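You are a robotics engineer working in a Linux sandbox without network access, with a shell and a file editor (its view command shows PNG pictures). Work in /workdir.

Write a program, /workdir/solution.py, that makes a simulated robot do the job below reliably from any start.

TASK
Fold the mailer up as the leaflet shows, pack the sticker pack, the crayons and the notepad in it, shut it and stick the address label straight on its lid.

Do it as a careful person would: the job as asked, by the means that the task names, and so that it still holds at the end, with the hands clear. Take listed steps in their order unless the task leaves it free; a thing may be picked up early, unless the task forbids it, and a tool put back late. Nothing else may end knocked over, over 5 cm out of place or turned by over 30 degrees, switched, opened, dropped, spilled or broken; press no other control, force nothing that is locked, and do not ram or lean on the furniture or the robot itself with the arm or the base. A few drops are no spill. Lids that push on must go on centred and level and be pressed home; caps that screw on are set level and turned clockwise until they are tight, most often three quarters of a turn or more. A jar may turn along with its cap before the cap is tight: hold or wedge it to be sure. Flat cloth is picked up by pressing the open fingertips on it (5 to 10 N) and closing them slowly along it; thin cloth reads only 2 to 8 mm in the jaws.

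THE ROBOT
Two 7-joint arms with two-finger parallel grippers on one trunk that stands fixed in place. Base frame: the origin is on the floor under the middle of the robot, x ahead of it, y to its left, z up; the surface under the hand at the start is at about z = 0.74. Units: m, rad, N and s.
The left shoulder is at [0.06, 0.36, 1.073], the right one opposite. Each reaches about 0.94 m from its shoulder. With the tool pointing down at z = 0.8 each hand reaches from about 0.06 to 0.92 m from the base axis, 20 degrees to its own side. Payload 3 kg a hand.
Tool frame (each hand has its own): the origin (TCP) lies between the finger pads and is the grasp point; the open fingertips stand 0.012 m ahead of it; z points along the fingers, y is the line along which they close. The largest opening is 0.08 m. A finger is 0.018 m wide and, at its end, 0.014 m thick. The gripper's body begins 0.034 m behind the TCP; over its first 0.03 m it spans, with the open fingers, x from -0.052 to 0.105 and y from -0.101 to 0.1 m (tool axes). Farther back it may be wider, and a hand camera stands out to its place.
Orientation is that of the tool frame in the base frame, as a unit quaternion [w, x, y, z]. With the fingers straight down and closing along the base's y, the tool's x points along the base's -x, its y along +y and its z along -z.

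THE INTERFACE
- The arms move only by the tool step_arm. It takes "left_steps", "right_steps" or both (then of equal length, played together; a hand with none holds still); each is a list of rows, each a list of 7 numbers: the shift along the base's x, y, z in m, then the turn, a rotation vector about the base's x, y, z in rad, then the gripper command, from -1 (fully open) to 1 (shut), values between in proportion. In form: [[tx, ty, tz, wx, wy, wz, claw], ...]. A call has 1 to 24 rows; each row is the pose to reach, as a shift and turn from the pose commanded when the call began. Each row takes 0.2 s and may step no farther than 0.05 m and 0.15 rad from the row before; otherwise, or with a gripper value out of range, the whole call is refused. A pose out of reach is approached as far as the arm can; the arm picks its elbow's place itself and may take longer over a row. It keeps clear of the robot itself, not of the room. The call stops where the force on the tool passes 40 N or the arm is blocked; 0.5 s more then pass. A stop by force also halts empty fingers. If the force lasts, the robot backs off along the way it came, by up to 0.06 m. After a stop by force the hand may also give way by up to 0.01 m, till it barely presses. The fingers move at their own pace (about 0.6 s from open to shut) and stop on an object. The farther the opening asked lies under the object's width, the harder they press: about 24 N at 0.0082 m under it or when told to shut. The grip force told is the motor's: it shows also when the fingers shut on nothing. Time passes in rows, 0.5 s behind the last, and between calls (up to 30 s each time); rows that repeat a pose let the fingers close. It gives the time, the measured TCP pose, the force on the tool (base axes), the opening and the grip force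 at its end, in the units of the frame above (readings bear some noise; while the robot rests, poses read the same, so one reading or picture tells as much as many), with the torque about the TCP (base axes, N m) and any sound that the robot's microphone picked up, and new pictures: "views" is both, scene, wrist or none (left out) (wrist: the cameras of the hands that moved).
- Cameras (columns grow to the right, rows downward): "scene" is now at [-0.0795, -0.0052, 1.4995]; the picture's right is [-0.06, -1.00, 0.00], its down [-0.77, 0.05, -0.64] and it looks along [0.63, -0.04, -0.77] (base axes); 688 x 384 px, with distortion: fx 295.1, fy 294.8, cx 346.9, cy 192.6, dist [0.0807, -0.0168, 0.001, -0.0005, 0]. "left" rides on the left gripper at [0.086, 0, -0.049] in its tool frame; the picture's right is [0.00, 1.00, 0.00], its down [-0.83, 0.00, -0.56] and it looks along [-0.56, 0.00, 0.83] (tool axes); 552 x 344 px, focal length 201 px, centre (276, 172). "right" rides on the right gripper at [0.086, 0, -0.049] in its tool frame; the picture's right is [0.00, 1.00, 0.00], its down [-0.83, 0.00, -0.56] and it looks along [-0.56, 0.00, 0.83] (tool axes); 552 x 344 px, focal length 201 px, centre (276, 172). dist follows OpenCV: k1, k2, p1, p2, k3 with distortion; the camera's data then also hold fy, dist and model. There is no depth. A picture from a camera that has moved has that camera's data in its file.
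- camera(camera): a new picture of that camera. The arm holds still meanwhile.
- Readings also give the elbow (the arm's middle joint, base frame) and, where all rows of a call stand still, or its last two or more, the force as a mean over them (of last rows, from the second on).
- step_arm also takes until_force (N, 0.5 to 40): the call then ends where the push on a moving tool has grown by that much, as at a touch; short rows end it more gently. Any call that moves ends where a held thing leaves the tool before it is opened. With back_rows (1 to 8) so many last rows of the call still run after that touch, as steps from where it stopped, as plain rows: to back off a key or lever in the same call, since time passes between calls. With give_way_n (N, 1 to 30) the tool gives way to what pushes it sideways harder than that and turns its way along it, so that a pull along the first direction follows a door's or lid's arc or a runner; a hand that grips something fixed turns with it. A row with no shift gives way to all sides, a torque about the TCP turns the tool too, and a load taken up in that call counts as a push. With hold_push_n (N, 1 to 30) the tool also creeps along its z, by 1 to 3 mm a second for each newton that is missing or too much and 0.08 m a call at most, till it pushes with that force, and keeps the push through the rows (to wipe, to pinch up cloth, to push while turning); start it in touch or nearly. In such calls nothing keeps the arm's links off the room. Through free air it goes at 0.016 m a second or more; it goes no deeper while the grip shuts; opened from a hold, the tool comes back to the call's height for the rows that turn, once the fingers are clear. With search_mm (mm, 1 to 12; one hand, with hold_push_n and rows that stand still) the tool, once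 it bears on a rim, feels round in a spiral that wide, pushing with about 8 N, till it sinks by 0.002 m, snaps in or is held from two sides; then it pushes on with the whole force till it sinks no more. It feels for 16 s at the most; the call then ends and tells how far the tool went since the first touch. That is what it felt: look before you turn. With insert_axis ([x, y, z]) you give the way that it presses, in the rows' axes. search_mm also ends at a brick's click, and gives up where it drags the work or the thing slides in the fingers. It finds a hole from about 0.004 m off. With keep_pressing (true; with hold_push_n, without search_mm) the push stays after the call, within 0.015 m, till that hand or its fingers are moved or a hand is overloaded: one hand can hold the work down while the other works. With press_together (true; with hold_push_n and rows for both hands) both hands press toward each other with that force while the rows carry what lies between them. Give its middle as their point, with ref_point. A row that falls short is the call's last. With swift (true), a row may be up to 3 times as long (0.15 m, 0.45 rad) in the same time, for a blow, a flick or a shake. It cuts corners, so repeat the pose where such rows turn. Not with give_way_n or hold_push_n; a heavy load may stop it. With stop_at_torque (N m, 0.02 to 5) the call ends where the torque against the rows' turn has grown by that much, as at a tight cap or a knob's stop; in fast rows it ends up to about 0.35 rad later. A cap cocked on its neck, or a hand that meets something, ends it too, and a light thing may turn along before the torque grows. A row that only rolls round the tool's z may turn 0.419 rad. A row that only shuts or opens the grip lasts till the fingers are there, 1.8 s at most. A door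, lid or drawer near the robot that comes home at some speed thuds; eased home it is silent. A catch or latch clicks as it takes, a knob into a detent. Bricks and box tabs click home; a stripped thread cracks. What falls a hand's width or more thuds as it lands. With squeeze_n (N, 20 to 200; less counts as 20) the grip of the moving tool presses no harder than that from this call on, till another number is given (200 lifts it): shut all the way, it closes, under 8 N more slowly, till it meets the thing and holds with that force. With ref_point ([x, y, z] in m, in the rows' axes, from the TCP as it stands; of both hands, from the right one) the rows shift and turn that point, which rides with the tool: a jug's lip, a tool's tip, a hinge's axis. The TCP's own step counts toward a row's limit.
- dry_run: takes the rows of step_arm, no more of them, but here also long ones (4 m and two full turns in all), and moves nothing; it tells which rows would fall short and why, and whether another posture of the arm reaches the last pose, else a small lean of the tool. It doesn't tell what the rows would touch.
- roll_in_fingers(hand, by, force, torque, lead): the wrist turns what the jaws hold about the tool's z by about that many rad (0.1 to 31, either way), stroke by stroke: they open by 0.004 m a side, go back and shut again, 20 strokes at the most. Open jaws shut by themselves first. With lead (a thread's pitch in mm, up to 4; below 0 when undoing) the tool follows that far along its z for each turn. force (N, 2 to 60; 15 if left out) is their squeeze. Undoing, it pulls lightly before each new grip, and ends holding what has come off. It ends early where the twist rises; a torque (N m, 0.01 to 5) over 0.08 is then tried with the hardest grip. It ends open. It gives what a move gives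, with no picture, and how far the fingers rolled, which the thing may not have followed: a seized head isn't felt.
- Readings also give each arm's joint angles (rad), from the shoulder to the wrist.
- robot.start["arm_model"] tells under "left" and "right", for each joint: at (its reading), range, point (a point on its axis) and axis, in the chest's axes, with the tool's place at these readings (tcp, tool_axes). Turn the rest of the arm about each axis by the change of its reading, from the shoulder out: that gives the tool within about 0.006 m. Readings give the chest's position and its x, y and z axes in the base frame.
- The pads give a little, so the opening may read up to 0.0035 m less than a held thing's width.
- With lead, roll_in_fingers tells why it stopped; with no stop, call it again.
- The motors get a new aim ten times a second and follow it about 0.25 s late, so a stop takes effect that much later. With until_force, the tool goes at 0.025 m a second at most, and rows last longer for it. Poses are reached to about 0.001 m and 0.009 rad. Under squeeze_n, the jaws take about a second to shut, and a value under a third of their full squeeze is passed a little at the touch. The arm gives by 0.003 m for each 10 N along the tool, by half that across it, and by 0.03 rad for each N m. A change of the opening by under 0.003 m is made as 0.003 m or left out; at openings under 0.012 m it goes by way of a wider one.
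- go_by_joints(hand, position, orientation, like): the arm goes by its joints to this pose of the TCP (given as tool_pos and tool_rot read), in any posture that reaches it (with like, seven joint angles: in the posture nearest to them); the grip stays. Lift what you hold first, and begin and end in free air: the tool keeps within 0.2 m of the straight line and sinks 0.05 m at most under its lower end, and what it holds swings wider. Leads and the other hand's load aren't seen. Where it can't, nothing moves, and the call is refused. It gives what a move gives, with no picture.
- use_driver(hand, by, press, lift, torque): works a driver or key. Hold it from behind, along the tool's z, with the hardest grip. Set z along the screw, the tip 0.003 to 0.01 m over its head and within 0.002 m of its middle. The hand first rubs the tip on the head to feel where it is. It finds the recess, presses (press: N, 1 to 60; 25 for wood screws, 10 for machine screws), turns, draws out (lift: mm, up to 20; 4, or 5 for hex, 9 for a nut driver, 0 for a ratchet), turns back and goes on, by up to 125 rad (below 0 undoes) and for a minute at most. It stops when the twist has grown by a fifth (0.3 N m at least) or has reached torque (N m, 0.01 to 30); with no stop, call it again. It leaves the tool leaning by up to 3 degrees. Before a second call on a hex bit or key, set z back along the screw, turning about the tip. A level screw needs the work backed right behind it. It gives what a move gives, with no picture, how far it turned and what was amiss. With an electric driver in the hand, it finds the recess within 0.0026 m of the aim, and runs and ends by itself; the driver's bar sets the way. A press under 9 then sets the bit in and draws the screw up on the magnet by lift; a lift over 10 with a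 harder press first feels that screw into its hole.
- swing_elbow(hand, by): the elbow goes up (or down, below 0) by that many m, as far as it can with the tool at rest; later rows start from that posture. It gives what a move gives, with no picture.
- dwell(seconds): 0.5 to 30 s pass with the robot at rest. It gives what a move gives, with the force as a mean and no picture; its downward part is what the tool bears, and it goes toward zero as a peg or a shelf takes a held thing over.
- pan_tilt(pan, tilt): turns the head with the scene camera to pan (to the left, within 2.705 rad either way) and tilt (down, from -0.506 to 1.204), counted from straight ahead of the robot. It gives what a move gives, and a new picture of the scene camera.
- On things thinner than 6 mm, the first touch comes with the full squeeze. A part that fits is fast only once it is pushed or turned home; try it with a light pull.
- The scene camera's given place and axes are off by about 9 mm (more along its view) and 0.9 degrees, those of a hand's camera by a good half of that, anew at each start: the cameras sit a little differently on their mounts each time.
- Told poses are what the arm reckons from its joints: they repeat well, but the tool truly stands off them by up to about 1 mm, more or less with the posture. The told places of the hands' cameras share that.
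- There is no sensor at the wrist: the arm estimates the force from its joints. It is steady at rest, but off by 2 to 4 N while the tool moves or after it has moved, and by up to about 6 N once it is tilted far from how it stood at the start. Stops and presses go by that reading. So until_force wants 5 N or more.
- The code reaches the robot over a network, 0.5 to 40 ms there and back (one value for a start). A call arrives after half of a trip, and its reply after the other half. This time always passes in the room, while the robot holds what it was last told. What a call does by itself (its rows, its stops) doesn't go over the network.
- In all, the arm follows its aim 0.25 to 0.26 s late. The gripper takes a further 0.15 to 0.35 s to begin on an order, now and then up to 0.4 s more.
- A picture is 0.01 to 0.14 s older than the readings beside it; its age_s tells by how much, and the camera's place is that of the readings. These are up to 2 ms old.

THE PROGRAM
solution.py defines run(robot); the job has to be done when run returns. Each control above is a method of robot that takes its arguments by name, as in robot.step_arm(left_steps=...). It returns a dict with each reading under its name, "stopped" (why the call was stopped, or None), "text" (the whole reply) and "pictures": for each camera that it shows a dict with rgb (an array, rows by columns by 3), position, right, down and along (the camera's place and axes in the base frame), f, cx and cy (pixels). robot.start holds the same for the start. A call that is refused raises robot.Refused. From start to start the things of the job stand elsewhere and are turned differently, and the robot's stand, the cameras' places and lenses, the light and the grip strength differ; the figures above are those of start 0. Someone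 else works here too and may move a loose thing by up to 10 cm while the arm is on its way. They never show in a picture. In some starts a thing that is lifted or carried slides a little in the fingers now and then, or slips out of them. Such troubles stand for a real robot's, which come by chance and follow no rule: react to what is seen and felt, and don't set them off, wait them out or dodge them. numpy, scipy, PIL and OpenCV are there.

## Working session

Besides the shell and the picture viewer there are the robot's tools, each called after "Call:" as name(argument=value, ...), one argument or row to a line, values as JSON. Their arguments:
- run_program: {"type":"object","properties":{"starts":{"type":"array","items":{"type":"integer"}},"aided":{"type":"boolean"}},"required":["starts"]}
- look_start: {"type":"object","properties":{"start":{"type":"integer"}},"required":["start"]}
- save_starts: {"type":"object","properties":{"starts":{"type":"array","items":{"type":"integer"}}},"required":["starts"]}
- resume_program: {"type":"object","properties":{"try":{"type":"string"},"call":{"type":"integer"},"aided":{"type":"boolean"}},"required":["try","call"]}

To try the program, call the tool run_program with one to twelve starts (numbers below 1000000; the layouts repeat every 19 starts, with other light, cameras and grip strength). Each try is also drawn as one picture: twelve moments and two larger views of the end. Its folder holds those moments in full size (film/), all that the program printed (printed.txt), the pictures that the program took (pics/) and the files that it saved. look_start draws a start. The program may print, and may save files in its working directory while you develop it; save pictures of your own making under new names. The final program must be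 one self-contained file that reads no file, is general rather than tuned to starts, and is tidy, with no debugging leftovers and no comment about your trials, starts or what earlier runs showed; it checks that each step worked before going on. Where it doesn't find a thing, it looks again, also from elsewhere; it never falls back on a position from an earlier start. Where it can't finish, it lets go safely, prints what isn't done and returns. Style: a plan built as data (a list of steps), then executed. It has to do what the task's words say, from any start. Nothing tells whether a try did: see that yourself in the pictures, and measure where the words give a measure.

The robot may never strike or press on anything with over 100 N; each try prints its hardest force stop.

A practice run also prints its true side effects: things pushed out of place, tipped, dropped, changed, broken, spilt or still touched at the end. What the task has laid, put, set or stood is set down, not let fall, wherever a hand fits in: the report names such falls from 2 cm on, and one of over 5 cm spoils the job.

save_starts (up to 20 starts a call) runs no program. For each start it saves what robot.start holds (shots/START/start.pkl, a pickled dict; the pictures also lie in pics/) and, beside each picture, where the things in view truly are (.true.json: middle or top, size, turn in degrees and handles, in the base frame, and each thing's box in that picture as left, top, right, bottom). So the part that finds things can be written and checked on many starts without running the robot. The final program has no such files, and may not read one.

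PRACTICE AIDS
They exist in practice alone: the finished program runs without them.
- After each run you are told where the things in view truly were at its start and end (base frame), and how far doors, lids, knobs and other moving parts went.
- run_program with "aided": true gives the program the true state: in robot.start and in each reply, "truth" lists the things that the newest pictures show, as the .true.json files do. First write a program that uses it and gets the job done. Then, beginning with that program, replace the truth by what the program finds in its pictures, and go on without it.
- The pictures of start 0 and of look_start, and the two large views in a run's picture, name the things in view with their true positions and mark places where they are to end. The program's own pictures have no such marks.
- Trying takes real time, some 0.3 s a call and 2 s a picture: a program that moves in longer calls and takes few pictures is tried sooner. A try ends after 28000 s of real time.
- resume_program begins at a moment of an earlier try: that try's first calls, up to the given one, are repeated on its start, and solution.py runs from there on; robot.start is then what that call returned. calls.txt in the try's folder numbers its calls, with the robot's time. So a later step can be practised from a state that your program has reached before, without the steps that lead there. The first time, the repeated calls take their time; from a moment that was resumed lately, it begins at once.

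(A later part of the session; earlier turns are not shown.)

```bash
cd /workdir && ls && wc -l src/*.py && cat src/a_core.py
```

```text
__pycache__
build.sh
dev.py
ed.py
edge_probe.py
harness.py
lg.sh
model.py
offline.py
pics
rr.sh
runs
shots
show.py
solution.py
src
start0
tmp
tools_montage.py
viz.py
vt.py
  253 src/a_core.py
   80 src/b_model.py
  297 src/c_eyes.py
  290 src/d_bench.py
  406 src/e_job.py
   84 src/f_plan.py
 1410 total
"""Fold a mailer from its flat blank, pack it, shut it and label it."""
from collections import namedtuple
from functools import partial

import cv2
import numpy as np
from scipy.ndimage import distance_transform_edt, map_coordinates
from scipy.optimize import least_squares
from scipy.spatial.transform import Rotation

HANDS = ("left", "right")
OTHER = {"left": "right", "right": "left"}
SIDE = {"left": -1, "right": 1}
UP = np.array([0.0, 0.0, 1.0])
TABLE = 0.74                # m above the floor
FINGERTIP = 12.0            # mm ahead of the TCP
WIDEST = 80.0               # mm between the open pads
GIVE = 0.3                  # mm that an arm yields for each newton
TOUCH = 1.7                 # mm a row at which fingers come down on something hard
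TWIST_FROM = {"left": -250.0, "right": -110.0}   # where each wrist's full turn begins, degrees
ELBOW_ROOM = {"left": 0.44, "right": 0.5}        # m that an elbow may stand out to its side
ELBOW_SWING = 15.0          # degrees that an elbow may swing in toward the other arm

Pose = namedtuple("Pose", "place axes gap")


class Trouble(Exception):
    """A step did not come out as it should."""


# ---------------------------------------------------------------- geometry

def turn(axis, degrees):
    return cv2.Rodrigues(np.asarray(axis, float) / np.linalg.norm(axis) * np.radians(degrees))[0]


def heading(degrees):
    return np.array([np.cos(np.radians(degrees)), np.sin(np.radians(degrees)), 0.0])


def span(start, end, step):
    return np.linspace(start, end, int(np.ceil(abs(end - start) / step)) + 1)


def wrap(degrees, period=360.0):
    return (degrees + period / 2) % period - period / 2


def angle_between(axes_a, axes_b):
    return np.linalg.norm(Rotation.from_matrix(axes_b @ axes_a.T).as_rotvec())


def attitude(camera, lean=0.0, toward=0.0):
    """Tool axes: fingers down, camera to the given side, then the hand leant over by `lean`."""
    return turn(heading(toward + 90), lean) @ turn(UP, camera) @ np.diag([1.0, -1.0, -1.0])


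def tilt_and_twist(hand, axes):
    """Splits tool axes into a lean and a twist that lies in this wrist's range."""
    normal = np.cross(-UP, axes[:, 2])
    size = np.linalg.norm(normal)
    tilt = normal / size * np.arctan2(size, -axes[2, 2]) if size > 1e-9 else np.zeros(3)
    camera = Rotation.from_rotvec(-tilt).apply(axes[:, 0])
    twist = np.degrees(np.arctan2(camera[1], camera[0])) - 180
    return tilt, (twist - TWIST_FROM[hand]) % 360 + TWIST_FROM[hand]


def between(hand, start, end, share):
    """The pose that share of the way from start to end, never through the wrist's dead angle."""
    (tilt_a, twist_a), (tilt_b, twist_b) = (tilt_and_twist(hand, p.axes) for p in (start, end))
    tilt = Rotation.from_rotvec(tilt_a + (tilt_b - tilt_a) * share).as_matrix()
    return Pose(start.place + (end.place - start.place) * share,
                tilt @ attitude(180 + twist_a + (twist_b - twist_a) * share),
                start.gap + (end.gap - start.gap) * share)


class Frame:
    """Millimetre coordinates on the table. With side -1, X is mirrored: one recipe serves both hands."""

    def __init__(self, origin, yaw, side=1):
        self.origin, self.yaw, self.side = np.array(origin, float), float(yaw), side
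        self.axes = turn(UP, yaw) @ np.diag([side, 1.0, 1.0])

    def of(self, hand):
        """The same frame with X running out to that hand's side."""
        return Frame(self.origin, self.yaw, SIDE[hand])

    def moved(self, dx, dy, degrees=0.0):
        """The frame shifted by so many mm along the base's x and y, and turned."""
        return Frame(self.origin + (dx / 1000, dy / 1000, 0), self.yaw + degrees, self.side)

    def world(self, point):
        return self.origin + np.asarray(point, float) @ self.axes.T / 1000

    def local(self, point):
        return (np.asarray(point, float) - self.origin) @ self.axes * 1000

    def pose(self, at, axes, gap=0.0, point=(0.0, 0.0, FINGERTIP)):
        """The pose that brings `point` of the tool (mm, tool axes) to `at`."""
        place = self.world(np.asarray(at, float) - axes @ np.asarray(point, float))
        return Pose(place, self.axes @ axes @ np.diag([1.0, self.side, 1.0]), float(gap))


def shifted(pose, millimetres):
    return pose._replace(place=pose.place + np.asarray(millimetres) / 1000)


def raised(pose, millimetres):
    return shifted(pose, UP * millimetres)


def drawn_back(pose, millimetres):
    return shifted(pose, -pose.axes[:, 2] * millimetres)


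def opened(pose, gap):
    return pose._replace(gap=float(gap))


def leading_corner(axes, direction, gap=0.0):
    """The point of the fingertips (tool axes) that lies farthest in a direction."""
    along = np.asarray(direction, float) @ axes
    soft = np.clip(along[:2] / 0.25, -1, 1)
    return np.array([9.0 * soft[0], (14.0 + gap / 2) * soft[1], FINGERTIP])


# ---------------------------------------------------------------- arms

class Chain:
    """An arm's joints, for watching its posture."""

    def __init__(self, hand, model, chest):
        self.side = SIDE[hand]
        self.at, self.range, self.axes = (np.array(model[key]) for key in ("at", "range", "axis"))
        self.points = np.array([*model["point"], model["tcp"]]) + chest
        self.tool = Rotation.from_matrix(np.transpose(model["tool_axes"])).as_matrix()

    def links(self, joints):
        """A point on each joint's axis and the TCP, the joints' axes, and the tool's axes."""
        points, axes, tool = self.points.copy(), self.axes.copy(), self.tool
        for k, change in enumerate(joints - self.at):
            rotation = turn(axes[k], np.degrees(change))
            points[k:], axes[k:] = (points[k:] - points[k]) @ rotation.T + points[k], axes[k:] @ rotation.T
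            tool = rotation @ tool
        return points, axes, tool

    def swing(self, joints):
        """How many degrees the elbow stands outward of its highest place."""
        shoulder, elbow, wrist = self.links(joints)[0][[1, 3, 5]]
        outward = np.cross(wrist - shoulder, UP)
        upward = np.cross(outward, wrist - shoulder) / np.linalg.norm(wrist - shoulder)
        return np.degrees(np.arctan2(self.side * (elbow - shoulder) @ outward, (elbow - shoulder) @ upward))


class Arms:
    """Moves the hands through lists of poses and keeps the latest readings."""

    def __init__(self, robot):
        self.robot, self.reply = robot, robot.start
        self.aim = {hand: self.measured(hand) for hand in HANDS}
        self.clicks = 0
        self.chains = {hand: Chain(hand, robot.start["arm_model"][hand], robot.start["chest position"])
                       for hand in HANDS}

    def measured(self, hand):
        axes = Rotation.from_quat(np.roll(self.reply[hand + "_tool_rot"], -1)).as_matrix()
        return Pose(np.array(self.reply[hand + "_tool_pos"]), axes, min(self.opening(hand), WIDEST))

    def opening(self, hand):
        return max(0.0, 1000 * self.reply[hand + "_opening"])

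    def force(self, hand):
        return np.array(self.reply[hand + "_wrist_force"])

    def tip(self, hand):
        pose = self.measured(hand)
        return pose.place + pose.axes[:, 2] * FINGERTIP / 1000

    def wound_up(self, hand):
        """Whether the upper arm or the forearm is rolled far from its rest."""
        return np.abs(np.array(self.reply[hand + "_joint angles"])[[2, 4]]).max() > 0.35

    def take_measured(self, hand):
        self.aim[hand] = opened(self.measured(hand), self.aim[hand].gap)

    def _rows(self, routes, pace, swing):
        rows = {hand: [self.aim[hand]] for hand in routes}
        for leg in range(max(map(len, routes.values()))):
            ends = {hand: (rows[hand][-1], route[min(leg, len(route) - 1)]) for hand, route in routes.items()}
            count = 1
            for hand, (start, end) in ends.items():
                samples = [between(hand, start, end, share).axes for share in np.linspace(0, 1, 9)]
                angle = 8 * max(angle_between(a, b) for a, b in zip(samples, samples[1:]))
                length = 1000 * np.linalg.norm(end.place - start.place)
                count = max(count, int(np.ceil(max(length / pace, angle / swing) - 1e-6)))
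            for hand, (start, end) in ends.items():
                rows[hand] += [between(hand, start, end, (k + 1) / count) for k in range(count)]
        return {hand: poses[1:] for hand, poses in rows.items()}

    def move(self, routes, pace=40.0, swing=0.13, rest=0, may_stop=False, **options):
        """Plays each hand's list of poses, at most `pace` mm a row. Tells whether it ran to the end."""
        rows = self._rows(routes, pace, swing)
        rows = {hand: poses + poses[-1:] * rest for hand, poses in rows.items()}
        while any(rows.values()):
            count = min(self._rows_in_call(hand, poses) for hand, poses in rows.items())
            part = {hand: poses[:count] for hand, poses in rows.items()}
            rows = {hand: poses[count:] for hand, poses in rows.items()}
            steps = {hand + "_steps": [self._step(hand, pose) for pose in poses] for hand, poses in part.items()}
            self.reply = self.robot.step_arm(**steps, **options)
            self.clicks += self.reply["text"].partition("heard:")[2].partition("\n")[0].count("click")
            self.aim.update({hand: poses[-1] for hand, poses in part.items()})
            short = any(np.linalg.norm(self.measured(hand).place - self.aim[hand].place) > 0.02 for hand in part)
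            if self.reply["stopped"] or short:
                for hand in HANDS:
                    self.take_measured(hand)
                if may_stop:
                    return False
                raise Trouble("a move was stopped: " + (self.reply["stopped"] or "it fell short"))
            for hand in part:
                strayed = self.chains[hand].swing(np.array(self.reply[hand + "_joint angles"])) < -ELBOW_SWING
                if strayed or abs(self.reply[hand + "_elbow"][1]) > ELBOW_ROOM[hand]:
                    self.reply = self.robot.swing_elbow(hand=hand, by=0.1)
        return True

    def _rows_in_call(self, hand, poses):
        """An elbow wanders as the hand turns, so a call ends once the hand has turned some way."""
        turned = [angle_between(self.aim[hand].axes, pose.axes) for pose in poses[:24]]
        return next((k for k, angle in enumerate(turned) if angle > max(0.45, turned[0])), len(turned))

    def _step(self, hand, pose):
        aim = self.aim[hand]
        rotation = Rotation.from_matrix(pose.axes @ aim.axes.T).as_rotvec()
        return [float(v) for v in (*(pose.place - aim.place), *rotation, np.clip(1 - 2 * pose.gap / WIDEST, -1, 1))]

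    def go(self, hand, *poses, **options):
        return self.move({hand: list(poses)}, **options)

    def grip(self, hand, gap, **options):
        """Opens or shuts the fingers where they stand and gives the opening that they reach."""
        self.go(hand, opened(self.aim[hand], gap), rest=2, **options)
        return self.opening(hand)

    def take_posture(self, hand, joints, pose=None):
        """Goes by the joints to a pose, by default the present one, in the posture nearest to `joints`."""
        aim = self.aim[hand] = opened(pose or self.aim[hand], self.aim[hand].gap)
        orientation = np.roll(Rotation.from_matrix(aim.axes).as_quat(), 1)
        self.reply = self.robot.go_by_joints(hand=hand, position=aim.place.tolist(),
                                             orientation=orientation.tolist(), like=list(joints))

    def wait(self, seconds):
        while seconds > 0:
            self.reply = self.robot.dwell(seconds=float(np.clip(seconds, 0.5, 30)))
            seconds -= 30
```

```bash
cd /workdir && cat src/e_job.py
```

```text
# ---------------------------------------------------------------- the job

SET_TIME = 25.0             # s that a crease is held over-bent, so that it stays folded
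LABEL_POSTURE = (-0.7, 0.3, 0.3, 2.6, 1.7, 0.95, -0.7)
SPRUNG_SIDE = {"outer wall": 56, "wall top": 48, "inner wall": 62}
LATCHED_SIDE = {"outer wall": 90, "wall top": 84, "inner wall": 96}
LID_TOP = 62.0
LABEL_ASIDE = 17.0          # mm that the leaflet shows the label right of the lid's middle
SHELF_ROOM = [(-302, -60, 222, 288, OVER_TRAY), (-178, -122, 222, 275, LOW)]
LID_ROOM = [(60, 284, 228, 298, OVER_TRAY), (158, 245, 225, 297, LOW), (120, 185, 145, 200, OVER_TRAY),
            (-308, -135, -25, 25, OVER_TRAY), (-225, -155, -105, 105, OVER_TRAY)]
HOLD_ROOM = [(-268, -90, -170, 45, OVER_TRAY), (-236, -180, -90, -35, LOW)]
EARS_ROOM = [(200, 268, -30, 100, LOW), (150, 305, -120, 100, OVER_TRAY), (100, 180, 100, 168, OVER_TRAY), (180, 290, 100, 170, OVER_FEEDER)]
SIDE_ROOM = [(100, 222, -60, 60, LOW), (200, 308, -75, -5, LOW), (200, 348, -78, 0, OVER_TRAY), (180, 240, -165, -78, OVER_TRAY),
             (40, 330, 60, 195, OVER_FEEDER)]
SHUT_ROOM = [(-300, 300, -85, -30, OVER_TRAY), (-35, 35, 60, 200, LOW), (-50, 50, 200, 260, OVER_FEEDER)]


class Job(Bench):
    """The steps of the job, and the checks on them."""

    def require(self, least, *names):
        """Looks at the mailer and makes sure that these creases are bent at least so far."""
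        self.locate(*names)
        self.unsure.clear()
        for name in names:
            if self.bends[name] < least:
                raise Trouble(f"the {name} stands at only {self.bends[name]:.0f} degrees")

    # -- the back wall

    def lid_shelf(self, angle, aside=0.0):
        """The pose of the open left hand whose lower finger carries the tuck flap, with the back wall bent by `angle`."""
        at = np.array([58 + aside, 59, -20]) + 205 * turn((1, 0, 0), angle)[:, 1]
        return self.mailer.of("left").pose(at, attitude(BEHIND, 48, OUTWARD), WIDEST, (0, -WIDEST / 2, FINGERTIP))

    def lid_pusher(self, hand, angle, aside=0.0, slack=0.0):
        """The pose of a finger behind the lid, with the back wall bent by `angle`."""
        radius = np.interp(angle, [90, 135], [200, 120])
        axes = attitude(BEHIND, np.interp(angle, [90, 135], [42, 22]), np.interp(angle, [80, 125], [0, 90]))
        _, along, normal = turn((1, 0, 0), angle).T
        at = np.array([np.interp(angle, [80, 115], [58, 0]) + aside, 59, 1.5]) + radius * along - (1.5 + slack) * normal
        return self.mailer.of(hand).pose(at, axes, point=leading_corner(axes, normal))

    def make_room_for_walls(self):
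        def crowding(places):
            room = np.max([self.clearance(places, LID_ROOM, hand) for hand in HANDS], axis=0)
            return self.cramp(places, "left") ** 2 / 60 - 4 * np.minimum(room, 22)
        self.bring_to_edge(BLANK + SHELF_ROOM, crowding)

    def start_back_wall(self):
        """Tips the blank over the table's edge, gets a finger under the lid and bends it up far enough to reach under later."""
        self.make_room_for_walls()
        arms, shelf = self.arms, self.lid_shelf
        tipper, on_base = (self.mailer.pose(at, attitude(BEHIND)) for at in ((-25, -113, 0), (0, -25, CARD)))
        self.approach({"right": [raised(on_base, 140), raised(tipper, 90)], "left": [raised(shelf(17, 38), 70)]})
        arms.move({"right": [raised(tipper, 9)], "left": [shelf(17, 38)]})
        arms.go("right", raised(tipper, -4), pace=3, rest=2)
        arms.go("left", shelf(17), pace=12)
        arms.go("right", raised(tipper, 20), pace=5)
        arms.go("right", raised(on_base, 40))
        self.press("right", on_base, 15)
        arms.go("left", *map(shelf, span(17, 60, 8)), pace=20, rest=2)
        self.expect({"back wall": 22})
        arms.go("left", *map(shelf, span(60, 21, 8)), shelf(21, 100), pace=20)
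        arms.move({"left": [raised(shelf(21, 100), 90)], "right": [raised(on_base, 120)]})

    def raise_back_wall(self):
        arms, rest = self.arms, self.bends["back wall"]
        hand = max(("right", "left"), key=lambda hand: min(self.clearance(self.place(), LID_ROOM, hand)[0], 20))
        helper, pusher = OTHER[hand], partial(self.lid_pusher, hand)
        holder = self.mailer.of(helper).pose((188, 0, CARD), attitude(OUTWARD), gap=70)
        self.approach({helper: [raised(holder, 120)]})
        self.press(helper, holder, 16)
        beside = pusher(rest, 47, 24)
        arms.go(hand, raised(beside, 110), beside)
        arms.go(hand, pusher(rest, 0, 24), pace=12)
        self.expect({"base": 0, "back wall": 84, "lid": 9})
        arms.go(hand, *map(pusher, span(rest, 154, 6)), pace=20)
        arms.wait(SET_TIME)
        arms.go(hand, *map(pusher, span(154, 82, 6)), pace=25)
        arms.move({hand: [pusher(82, 120)], helper: [raised(holder, 110)]})

    # -- the front wall

    def wall_pusher(self, angle, slack=0.0):
        """The pose of a left finger under the front wall, bent by `angle`."""
        along, normal = (np.array([0, -np.cos(a), np.sin(a)]) for a in np.radians([angle, angle + 90]))
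        axes = attitude(AHEAD, np.interp(angle, [0, 20], [30, 43]), BEHIND)
        at = np.array([35, -58, 1.5]) - (1.5 + slack) * normal
        at += 58 * along + 10 * axes[:, 2] if angle < 45 else 46 * along
        return self.mailer.of("left").pose(at, axes, point=leading_corner(axes, normal))

    def raise_front_wall(self):
        self.make_room_for_walls()
        arms, pusher = self.arms, self.wall_pusher
        holder = self.mailer.pose((25, 15, CARD), attitude(BEHIND, 42, AHEAD), point=(-9, 0, FINGERTIP))
        under = pusher(-1, 2)
        before = shifted(under, -12 * self.mailer.axes[:, 1])
        self.approach({"left": [raised(before, 70)], "right": [raised(holder, 100)]})
        arms.move({"left": [before, under], "right": [raised(holder, 30)]})
        self.press("right", holder, 16)
        self.expect({"front wall": 80})
        arms.go("left", *map(pusher, span(0, 143, 10)), pace=12)
        arms.wait(SET_TIME)
        arms.go("left", *[pusher(angle, 2) for angle in span(143, 70, 10)], pace=20)
        clear = {"left": raised(pusher(70, 10), 90), "right": raised(holder, 130)}
        arms.move({hand: [pose, self.aside(hand, pose, 70, 20)] for hand, pose in clear.items()})

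    # -- the ears

    def front_ear_pusher(self, hand, angle, slack=0.0):
        """The pose of a finger behind the front ear, bent by `angle`."""
        axes, normal = attitude(np.interp(angle, [40, 100], [-55, -75]), 8, -30), heading(angle + 90)
        at = (94.8, -59, 36) + np.interp(angle, [0, 60], [50, 42]) * heading(angle) - (CARD / 2 + slack) * normal
        return self.mailer.of(hand).pose(at, axes, point=leading_corner(axes, normal))

    def back_ear_pusher(self, hand, angle, slack=0.0):
        """The pose of a hand astride the back ear, bent by `angle`; it keeps in front of the lid."""
        camera, toward, gap = (np.interp(angle, [10, 40, 55, 70, 125, 150], values) for values in
                               ([12, -3, -35, -62, -85, -88], [12, 0, -18, -38, -45, -55], [70, 48, 34, 30, 30, 4]))
        axes, normal = attitude(camera, np.interp(angle, [110, 150], [30, 24]), toward), heading(-angle - 90)
        hinge = (94.8, np.interp(angle, [60, 130], [60, 65]), 28)       # the back wall gives way
        at = hinge + np.interp(angle, [30, 85, 128], [46, 33, 47]) * heading(-angle) - (CARD / 2 + slack) * normal
        return self.mailer.of(hand).pose(at, axes, gap, (leading_corner(axes, normal)[0], -gap / 2, FINGERTIP))

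    def fold_ears(self, hand):
        self.take_hold(OTHER[hand], lean=35)
        self.carry(self.work_place(EARS_ROOM + HOLD_ROOM, hand, FLAPS + BOX))
        for name, action in ((hand + " back ear", self.fold_back_ear), (hand + " front ear", self.fold_front_ear)):
            if self.bends.get(name, 0) < 70:
                self.expect({name: 84})
                action(hand)

    def fold_back_ear(self, hand):
        arms, pusher = self.arms, self.back_ear_pusher
        astride = pusher(hand, 0, 12 + 58 / np.tan(np.radians(np.clip(self.bends["back wall"], 68, 90))))
        above = raised(astride, 62)
        arms.go(hand, self.aside(hand, above, 40), above, astride)
        arms.go(hand, *[pusher(hand, angle) for angle in span(0, 163, 12)], pace=12, rest=3, may_stop=True)
        clear = pusher(hand, 78, 10)
        arms.go(hand, *[pusher(hand, angle, 3) for angle in span(163, 85, 15)], clear, drawn_back(clear, 50), pace=20)
        arms.go(hand, shifted(arms.aim[hand], self.mailer.of(hand).axes @ (70, -20, 60)))
        self.park()

    def fold_front_ear(self, hand):
        arms, pusher = self.arms, self.front_ear_pusher
        arms.go(hand, raised(pusher(hand, 0, 14), 70), pusher(hand, 0, 14))
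        arms.go(hand, *[pusher(hand, angle) for angle in span(0, 150, 15)], pace=12, rest=3)
        clear = pusher(hand, 68, 15)
        arms.go(hand, *[pusher(hand, angle, 3) for angle in span(150, 75, 15)], clear, raised(clear, 50), pace=20)

    # -- the sides

    def side_shelf(self, hand, tip, lean=42.0, gap=WIDEST, along=-42.0):
        """The pose of an open hand, leaning outward, with the outer finger's tip at `tip` (X, height)."""
        return self.mailer.of(hand).pose((tip[0], along, tip[1]), attitude(BEHIND, lean, OUTWARD), gap, (0, -gap / 2, FINGERTIP))

    def side_pusher(self, hand, angle):
        """The pose of the outer finger just above the outer wall, bent by `angle`."""
        tip = (98.3, 0) + 58 * heading(angle)[:2] + 27 * heading(angle + 36)[:2]
        return self.side_shelf(hand, tip, *(np.interp(angle, [25, 85], v) for v in ([42, 22], [WIDEST, 55], [-30, -5])))

    def roller(self, hand, pad, height, gap):
        """The pose with the inner finger's pad at X = `pad` and its tip at that height."""
        return self.mailer.of(hand).pose((pad, -6, height), attitude(BEHIND), gap, (0, gap / 2, FINGERTIP))

    def fold_side(self, hand):
        first = self.bends.get(OTHER[hand] + " outer wall", 0) < 45
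        self.take_hold(OTHER[hand], lean=35 if first else 0)
        self.carry(self.work_place(SIDE_ROOM + HOLD_ROOM * first, hand, BOX + (FLAPS if first else SIDE_ROOM)[:1]))
        if self.bends.get(hand + " outer wall", 0) < 25:
            self.raise_side(hand)
        if self.bends["back wall"] < 83:
            self.square_back_wall(hand)
        self.roll_side(hand)

    def raise_side(self, hand):
        """Tips the mailer to get a finger under the side flap, and bends the outer wall up."""
        arms, helper = self.arms, OTHER[hand]
        aside = self.side_shelf(hand, (232, 14))
        arms.go(hand, raised(aside, 60))
        arms.move({hand: [aside], helper: [self.wall_grip(helper, lift=40)]}, pace=12, rest=1)
        arms.go(hand, self.side_shelf(hand, (206, 14)), pace=8)
        arms.move({helper: [self.wall_grip(helper, lift=-3)], hand: [self.side_shelf(hand, (197, 27))]}, pace=8)
        self.expect({hand + " outer wall": 40})
        arms.go(hand, *[self.side_pusher(hand, angle) for angle in span(12, 75, 8)], pace=10, rest=1)
        arms.go(hand, *[self.side_pusher(hand, angle) for angle in span(75, 28, 8)], pace=20)

    def square_back_wall(self, hand):
        """Pushes the lid from behind, so that the back wall stands as upright as its crease allows."""
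        arms = self.arms
        def behind(angle, out):
            at = (out, 59 + 195 * np.cos(np.radians(angle)), 195)
            return self.mailer.of(hand).pose(at, attitude(BEHIND, 42, OUTWARD), point=(9, 14, FINGERTIP))
        back = min(68, self.bends["back wall"] - 4)
        arms.go(hand, opened(raised(arms.aim[hand], 50), 40), behind(95, 165), behind(back, 150), behind(back, 55))
        arms.go(hand, behind(103, 55), pace=12, rest=2)
        arms.go(hand, behind(80, 55), pace=12)
        arms.go(hand, behind(80, 165))
        self.bends["back wall"] = 86

    def roll_side(self, hand):
        """Rolls the inner wall over the ears, clamps it to the outer wall and presses it till its two tabs click into their slots."""
        arms, clicks = self.arms, self.arms.clicks
        def roller(*stations, **options):
            arms.go(hand, *[self.roller(hand, *station) for station in stations], **options)
        if self.bends.get(hand + " inner wall", 0) < 30:
            roller((215, 150, 30), (210, 68, 30))
            roller((165, 78, 30), (125, 84, 30), (102, 79, 65), (84, 68, 65), (72, 58, 65), (62, 46, 65), (60, 28, 65), (62, 20, 65), pace=7)
        else:
            roller((150, 130, WIDEST), (54, 95, WIDEST))
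            roller((54, 45, WIDEST), (58, 28, 72), (62, 20, 65), pace=7)
        self.expect({f"{hand} {name}": angle for name, angle in SPRUNG_SIDE.items()})
        roller((74, 20, 28), (84, 20, 17), (95, 20, 0), pace=2, rest=3, squeeze_n=20)
        for station in ((95, 12, 0), (95, 8, 0), (88.5, 8, 13), (95, 7, 0), (88.5, 5, 13), (90, 5, 10), (95, 4, 0)):
            if arms.clicks < clicks + 2:
                roller(station, pace=2, rest=3, may_stop=True)
        roller((95, 18, arms.aim[hand].gap), squeeze_n=200)
        roller((80, 20, 30), rest=3)
        if arms.clicks < clicks + 2:
            roller((62, 20, 65), (54, 45, WIDEST), (54, 95, WIDEST), pace=12)
            raise Trouble("the tabs have not clicked in")
        self.bends.update({hand + " front ear": 90, hand + " back ear": 90})
        self.expect({f"{hand} {name}": angle for name, angle in LATCHED_SIDE.items()})
        roller((80, 90, 30), (200, 130, 60))

    # -- packing

    def make_room_to_pack(self):
        """Stands the box where the arm passes its open lid on the way to the tray."""
        def crowding(places):
            items = np.array([item.origin[:2] for item in self.items.values()]) - places[:, None, :2]
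            left = -(items * np.stack([np.cos(np.radians(places[:, 2:])), np.sin(np.radians(places[:, 2:]))], -1)).sum(-1)
            return 1500 * np.maximum(0.28 - left.min(1), 0)
        self.take_hold("left", lean=0)
        self.carry(self.work_place([(-160, 160, -35, 35, OVER_TRAY)], "right", BOX, ["left"], crowding))
        self.let_go()

    @staticmethod
    def item_grip(frame, at, gap):
        return frame.pose(at, attitude(BEHIND, 10, BEHIND), gap)

    def pick_item(self, name):
        arms, item = self.arms, ITEMS[name]
        width = item.size[0]
        self.seek_item(name, self.look("left", "scene"))
        for _ in range(3):
            top = Frame(self.items[name].origin, wrap(self.items[name].yaw + 115, 180) - 115)
            arms.go("left", self.item_grip(top, (0, 0, 110), width + 14), rest=1)
            self.seek_item(name, self.look("left"))
            if np.linalg.norm(top.local(self.items[name].origin)) < 20:
                break
        top = Frame(self.items[name].origin, top.yaw + wrap(self.items[name].yaw - top.yaw, 180))
        arms.go("left", self.item_grip(top, (0, 0, 25), width + 14))
        arms.go("left", self.item_grip(top, (0, 0, -8), width + 14), pace=10)
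        if abs(arms.grip("left", width - 10) - width) > 5:
            raise Trouble(f"the {name} is not between the fingers")
        self.loads["left"] = name, arms.aim["left"]
        arms.go("left", raised(arms.aim["left"], 30), pace=15)

    def pack(self, name, x, floor):
        """Lays an item into the box at that X, on what is `floor` mm high there."""
        arms, (width, _, height) = self.arms, ITEMS[name].size
        if "left" not in self.loads:
            self.pick_item(name)
        def at(*point, gap=width - 10):
            return self.item_grip(self.mailer, point, gap)
        self.approach({"left": [at(-260, -50, 45), at(-165, -50, 45)]})
        arms.go("left", at(-160, -50, 82), at(x, -30, 82), at(x, -4, 78))
        arms.go("left", at(x, 0, 62), at(x, 2, floor + height - 7.5), pace=8)
        if abs(arms.opening("left") - width) > 5:
            raise Trouble(f"the {name} has slipped out of the fingers")
        arms.grip("left", width + 8)
        del self.loads["left"]
        arms.go("left", at(x, -5, 70, gap=width + 8), at(x, -45, 110, gap=width + 8))

    def require_packed(self, name):
        for view in self.look("left"):
            pixels = item_pixels(view, ITEMS[name])
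            if len(pixels) < 100 or (np.abs(self.mailer.local(view.at_height(pixels.mean(0), TABLE + 0.025))[:2]) > (75, 45)).any():
                raise Trouble(f"the {name} is not seen in the box")
        self.arms.go("left", self.item_grip(self.mailer, (-260, -50, 120), WIDEST))
        self.locate()

    # -- shutting

    def make_room_to_shut(self):
        if self.clearance(self.place(), SHUT_ROOM) < 12 or any(self.cramp(self.place(), hand) > 20 for hand in HANDS):
            self.take_hold("left", lean=0)
            self.carry(self.work_place(SHUT_ROOM, "right", BOX))
            self.let_go()
            self.locate()

    def on_panel(self, name, point, bends):
        """Where a point of the flat blank lies in the formed box with these further bends."""
        axes, shift = fold({"back wall": 90, **bends})[name]
        return axes @ np.array(point, float) + shift

    def wing_pusher(self, hand, lid, wing, twist, lean, gap):
        """The pose of a hand astride a lid wing, with its rear finger on the wing's back."""
        at = self.on_panel("right lid wing", (107, 197, 0), {"lid": lid, "right lid wing": wing})
        return self.mailer.of(hand).pose(at, attitude(-twist, lean, -twist), gap, (-9, -gap / 2, FINGERTIP))

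    def tuck_wings(self):
        """Folds both wings in and lowers the lid by them till they are between the side walls."""
        arms, lid = self.arms, self.bends["lid"]
        def both(*stations, **options):
            arms.move({hand: [self.wing_pusher(hand, *station) for station in stations] for hand in HANDS}, **options)
        astride = {hand: shifted(self.wing_pusher(hand, lid, 0, 0, 27, 50), 23 * self.mailer.axes[:, 1]) for hand in HANDS}
        self.approach({hand: [self.aside(hand, astride[hand], 90, 40)] for hand in HANDS})
        arms.move({hand: [astride[hand]] for hand in HANDS}, pace=20)
        both((4, 0, 0, 27, 6), pace=6, rest=2)
        both(*[(4, wing, wing + 6, 27, 6) for wing in span(0, 46, 10)], pace=8)
        both((8, 56, 46, 28, 22), (10, 70, 32, 31, 34), (12, 85, 18, 35, 44), (12, 103, 6, 40, 46), pace=5)
        self.expect({"lid": 55, "left lid wing": 90, "right lid wing": 90})
        both(*[(angle, 103, 6, 41, 46) for angle in span(12, 58, 6)], pace=5)
        arms.move({hand: [self.aside(hand, arms.aim[hand], 45, up) for up in (0, 70)] for hand in HANDS}, pace=20)

    def lid_keeper(self, slope, behind=0.0):
        """The pose of the right hand with one finger behind the box and one on the lid, which gapes by `slope`."""
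        at = (0, 61.5 + behind, LID_TOP - 43 + 52.5 * np.tan(np.radians(slope)))
        return self.mailer.pose(at, attitude(OUTWARD, 38, AHEAD), 70, (0, -35, FINGERTIP))

    def flap_pusher(self, slope, angle, slack=0.0):
        """The pose of the left fingers on the tuck flap, bent by `angle`. They slide up it, which keeps the lid from sinking."""
        at = self.on_panel("tuck flap", (0, 231.7 + np.interp(angle, [0, 95], [44, 33]), -slack), {"lid": 90 - slope, "tuck flap": angle})
        return self.mailer.of("left").pose(at, attitude(BEHIND, np.interp(angle, [0, 60], [25, 40]), BEHIND), 50, (-9, 0, FINGERTIP))

    def shut_lid(self):
        """Bends the tuck flap in, lowers the lid till the flap is behind the front wall, and presses the lid home."""
        arms, keeper, pusher = self.arms, self.lid_keeper, self.flap_pusher
        gape = 90 - self.bends["lid"]
        arms.go("right", raised(keeper(gape, 20), 90), keeper(gape + 6, 5))
        arms.go("right", keeper(30, 5), keeper(30), pace=6)
        arms.go("left", pusher(30, 0, 50), pusher(30, 0, 12))
        arms.go("left", *[pusher(30, angle) for angle in span(0, 116, 10)], pace=7)
        descent = (30, 116), (26, 113), (22, 109), (19, 105)
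        arms.move({"left": [pusher(*stage) for stage in descent], "right": [keeper(slope) for slope, _ in descent]}, pace=4)
        arms.go("right", keeper(11), pace=2)
        self.expect({"lid": 85, "tuck flap": 90})
        clear = shifted(arms.aim["left"], -25 * self.mailer.axes[:, 1])
        arms.go("left", clear, raised(clear, 45), pace=15)
        presser = self.mailer.of("left").pose((0, -42, LID_TOP), attitude(BEHIND, 30, BEHIND), 50, (9, 0, FINGERTIP))
        arms.go("left", raised(presser, 35), raised(presser, 16), pace=10)
        arms.go("right", keeper(30, 8), raised(keeper(30, 20), 60), self.aside("right", keeper(30, 20), 160, 100))
        arms.go("left", raised(presser, -6), pace=4, rest=10)
        arms.go("left", raised(presser, 80), pace=20)

    # -- the label

    @staticmethod
    def label_grip(frame, at, gap=0.0):
        """The pose of the right hand with its pads sloping down toward the label's far end and their foremost corner at `at`."""
        axes = turn(turn((1, 0, 0), -40) @ UP, 50) @ attitude(INWARD, 50, BEHIND)
        return frame.pose(at, axes, gap, (-9, 0, FINGERTIP))

    def peel_label(self):
        arms = self.arms
        arms.go("right", self.label.pose((0, -20, 130), attitude(BEHIND), 40), rest=2)
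        self.seek_label(self.look("right"))
        grip = partial(self.label_grip, self.label)
        arms.go("right", self.label.pose((40, -70, 150), attitude(BEHIND), 40))
        arms.take_posture("right", LABEL_POSTURE, grip((0, -70, 90)))
        arms.go("right", grip((0, -70, 3), 40))
        arms.go("right", grip((0, -28, 3), 40), pace=8)
        arms.go("right", grip((0, -28, 3)), rest=4)
        self.loads["right"] = "label", arms.aim["right"]
        arms.go("right", *[grip((0, y, z)) for y, z in ((-24, 15), (-18, 35), (-5, 60), (-5, 100))], pace=4)

    def stick_label(self):
        """Lays the label on the lid from its far end on and holds it down while the fingers leave it."""
        arms = self.arms
        if "right" not in self.loads:
            self.peel_label()
        def laying(slope, gap=0.0):
            at = np.array([LABEL_ASIDE, 43, LID_TOP]) - 72 * turn((1, 0, 0), -slope)[:, 1]
            return shifted(self.label_grip(self.mailer, at, gap), gap / 2 * self.mailer.axes @ turn((1, 0, 0), -40) @ UP)
        self.approach({"right": [self.aside("right", laying(46), 90, 70)]}, pace=25)
        arms.go("right", raised(laying(46), 25), pace=20)
        arms.go("right", *map(laying, span(46, 11, 7)), pace=3)
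        holder = self.mailer.of("left").pose((10 - LABEL_ASIDE, 26, LID_TOP), attitude(OUTWARD, 27, OUTWARD), point=(9, 0, FINGERTIP))
        arms.go("left", self.aside("left", holder, 60, 70), raised(holder, 30))
        self.press("left", holder, 14)
        arms.go("right", laying(11, 7), laying(11, 14), rest=3)
        del self.loads["right"]
        away = shifted(arms.aim["right"], -45 * self.mailer.axes[:, 1])
        arms.go("right", away, pace=4)
        arms.move({"right": [self.aside("right", away, 120, 120)], "left": [raised(holder, 40)]})
        self.retire({"right": self.parked("right")})

    def smooth_label(self):
        for y in (33, 16, 0, -16, -33):
            dab = self.mailer.pose((LABEL_ASIDE, y, LID_TOP), attitude(BEHIND), 14)
            self.arms.go("left", raised(dab, 22))
            self.arms.go("left", raised(dab, 4), raised(dab, -4), raised(dab, -4), raised(dab, 12), pace=5)
        self.arms.go("left", raised(dab, 110))

    def require_label(self):
        self.locate()
        lid = Frame(self.mailer.world((LABEL_ASIDE, 0, LID_TOP)), self.mailer.yaw)
        label = next(filter(None, (find_label(view, lid, 90) for view in self.look(*HANDS, "scene"))), None)
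        if label is None or abs(wrap(label.yaw - lid.yaw, 180)) > 6:
            raise Trouble("the label is not seen straight on the lid")
```

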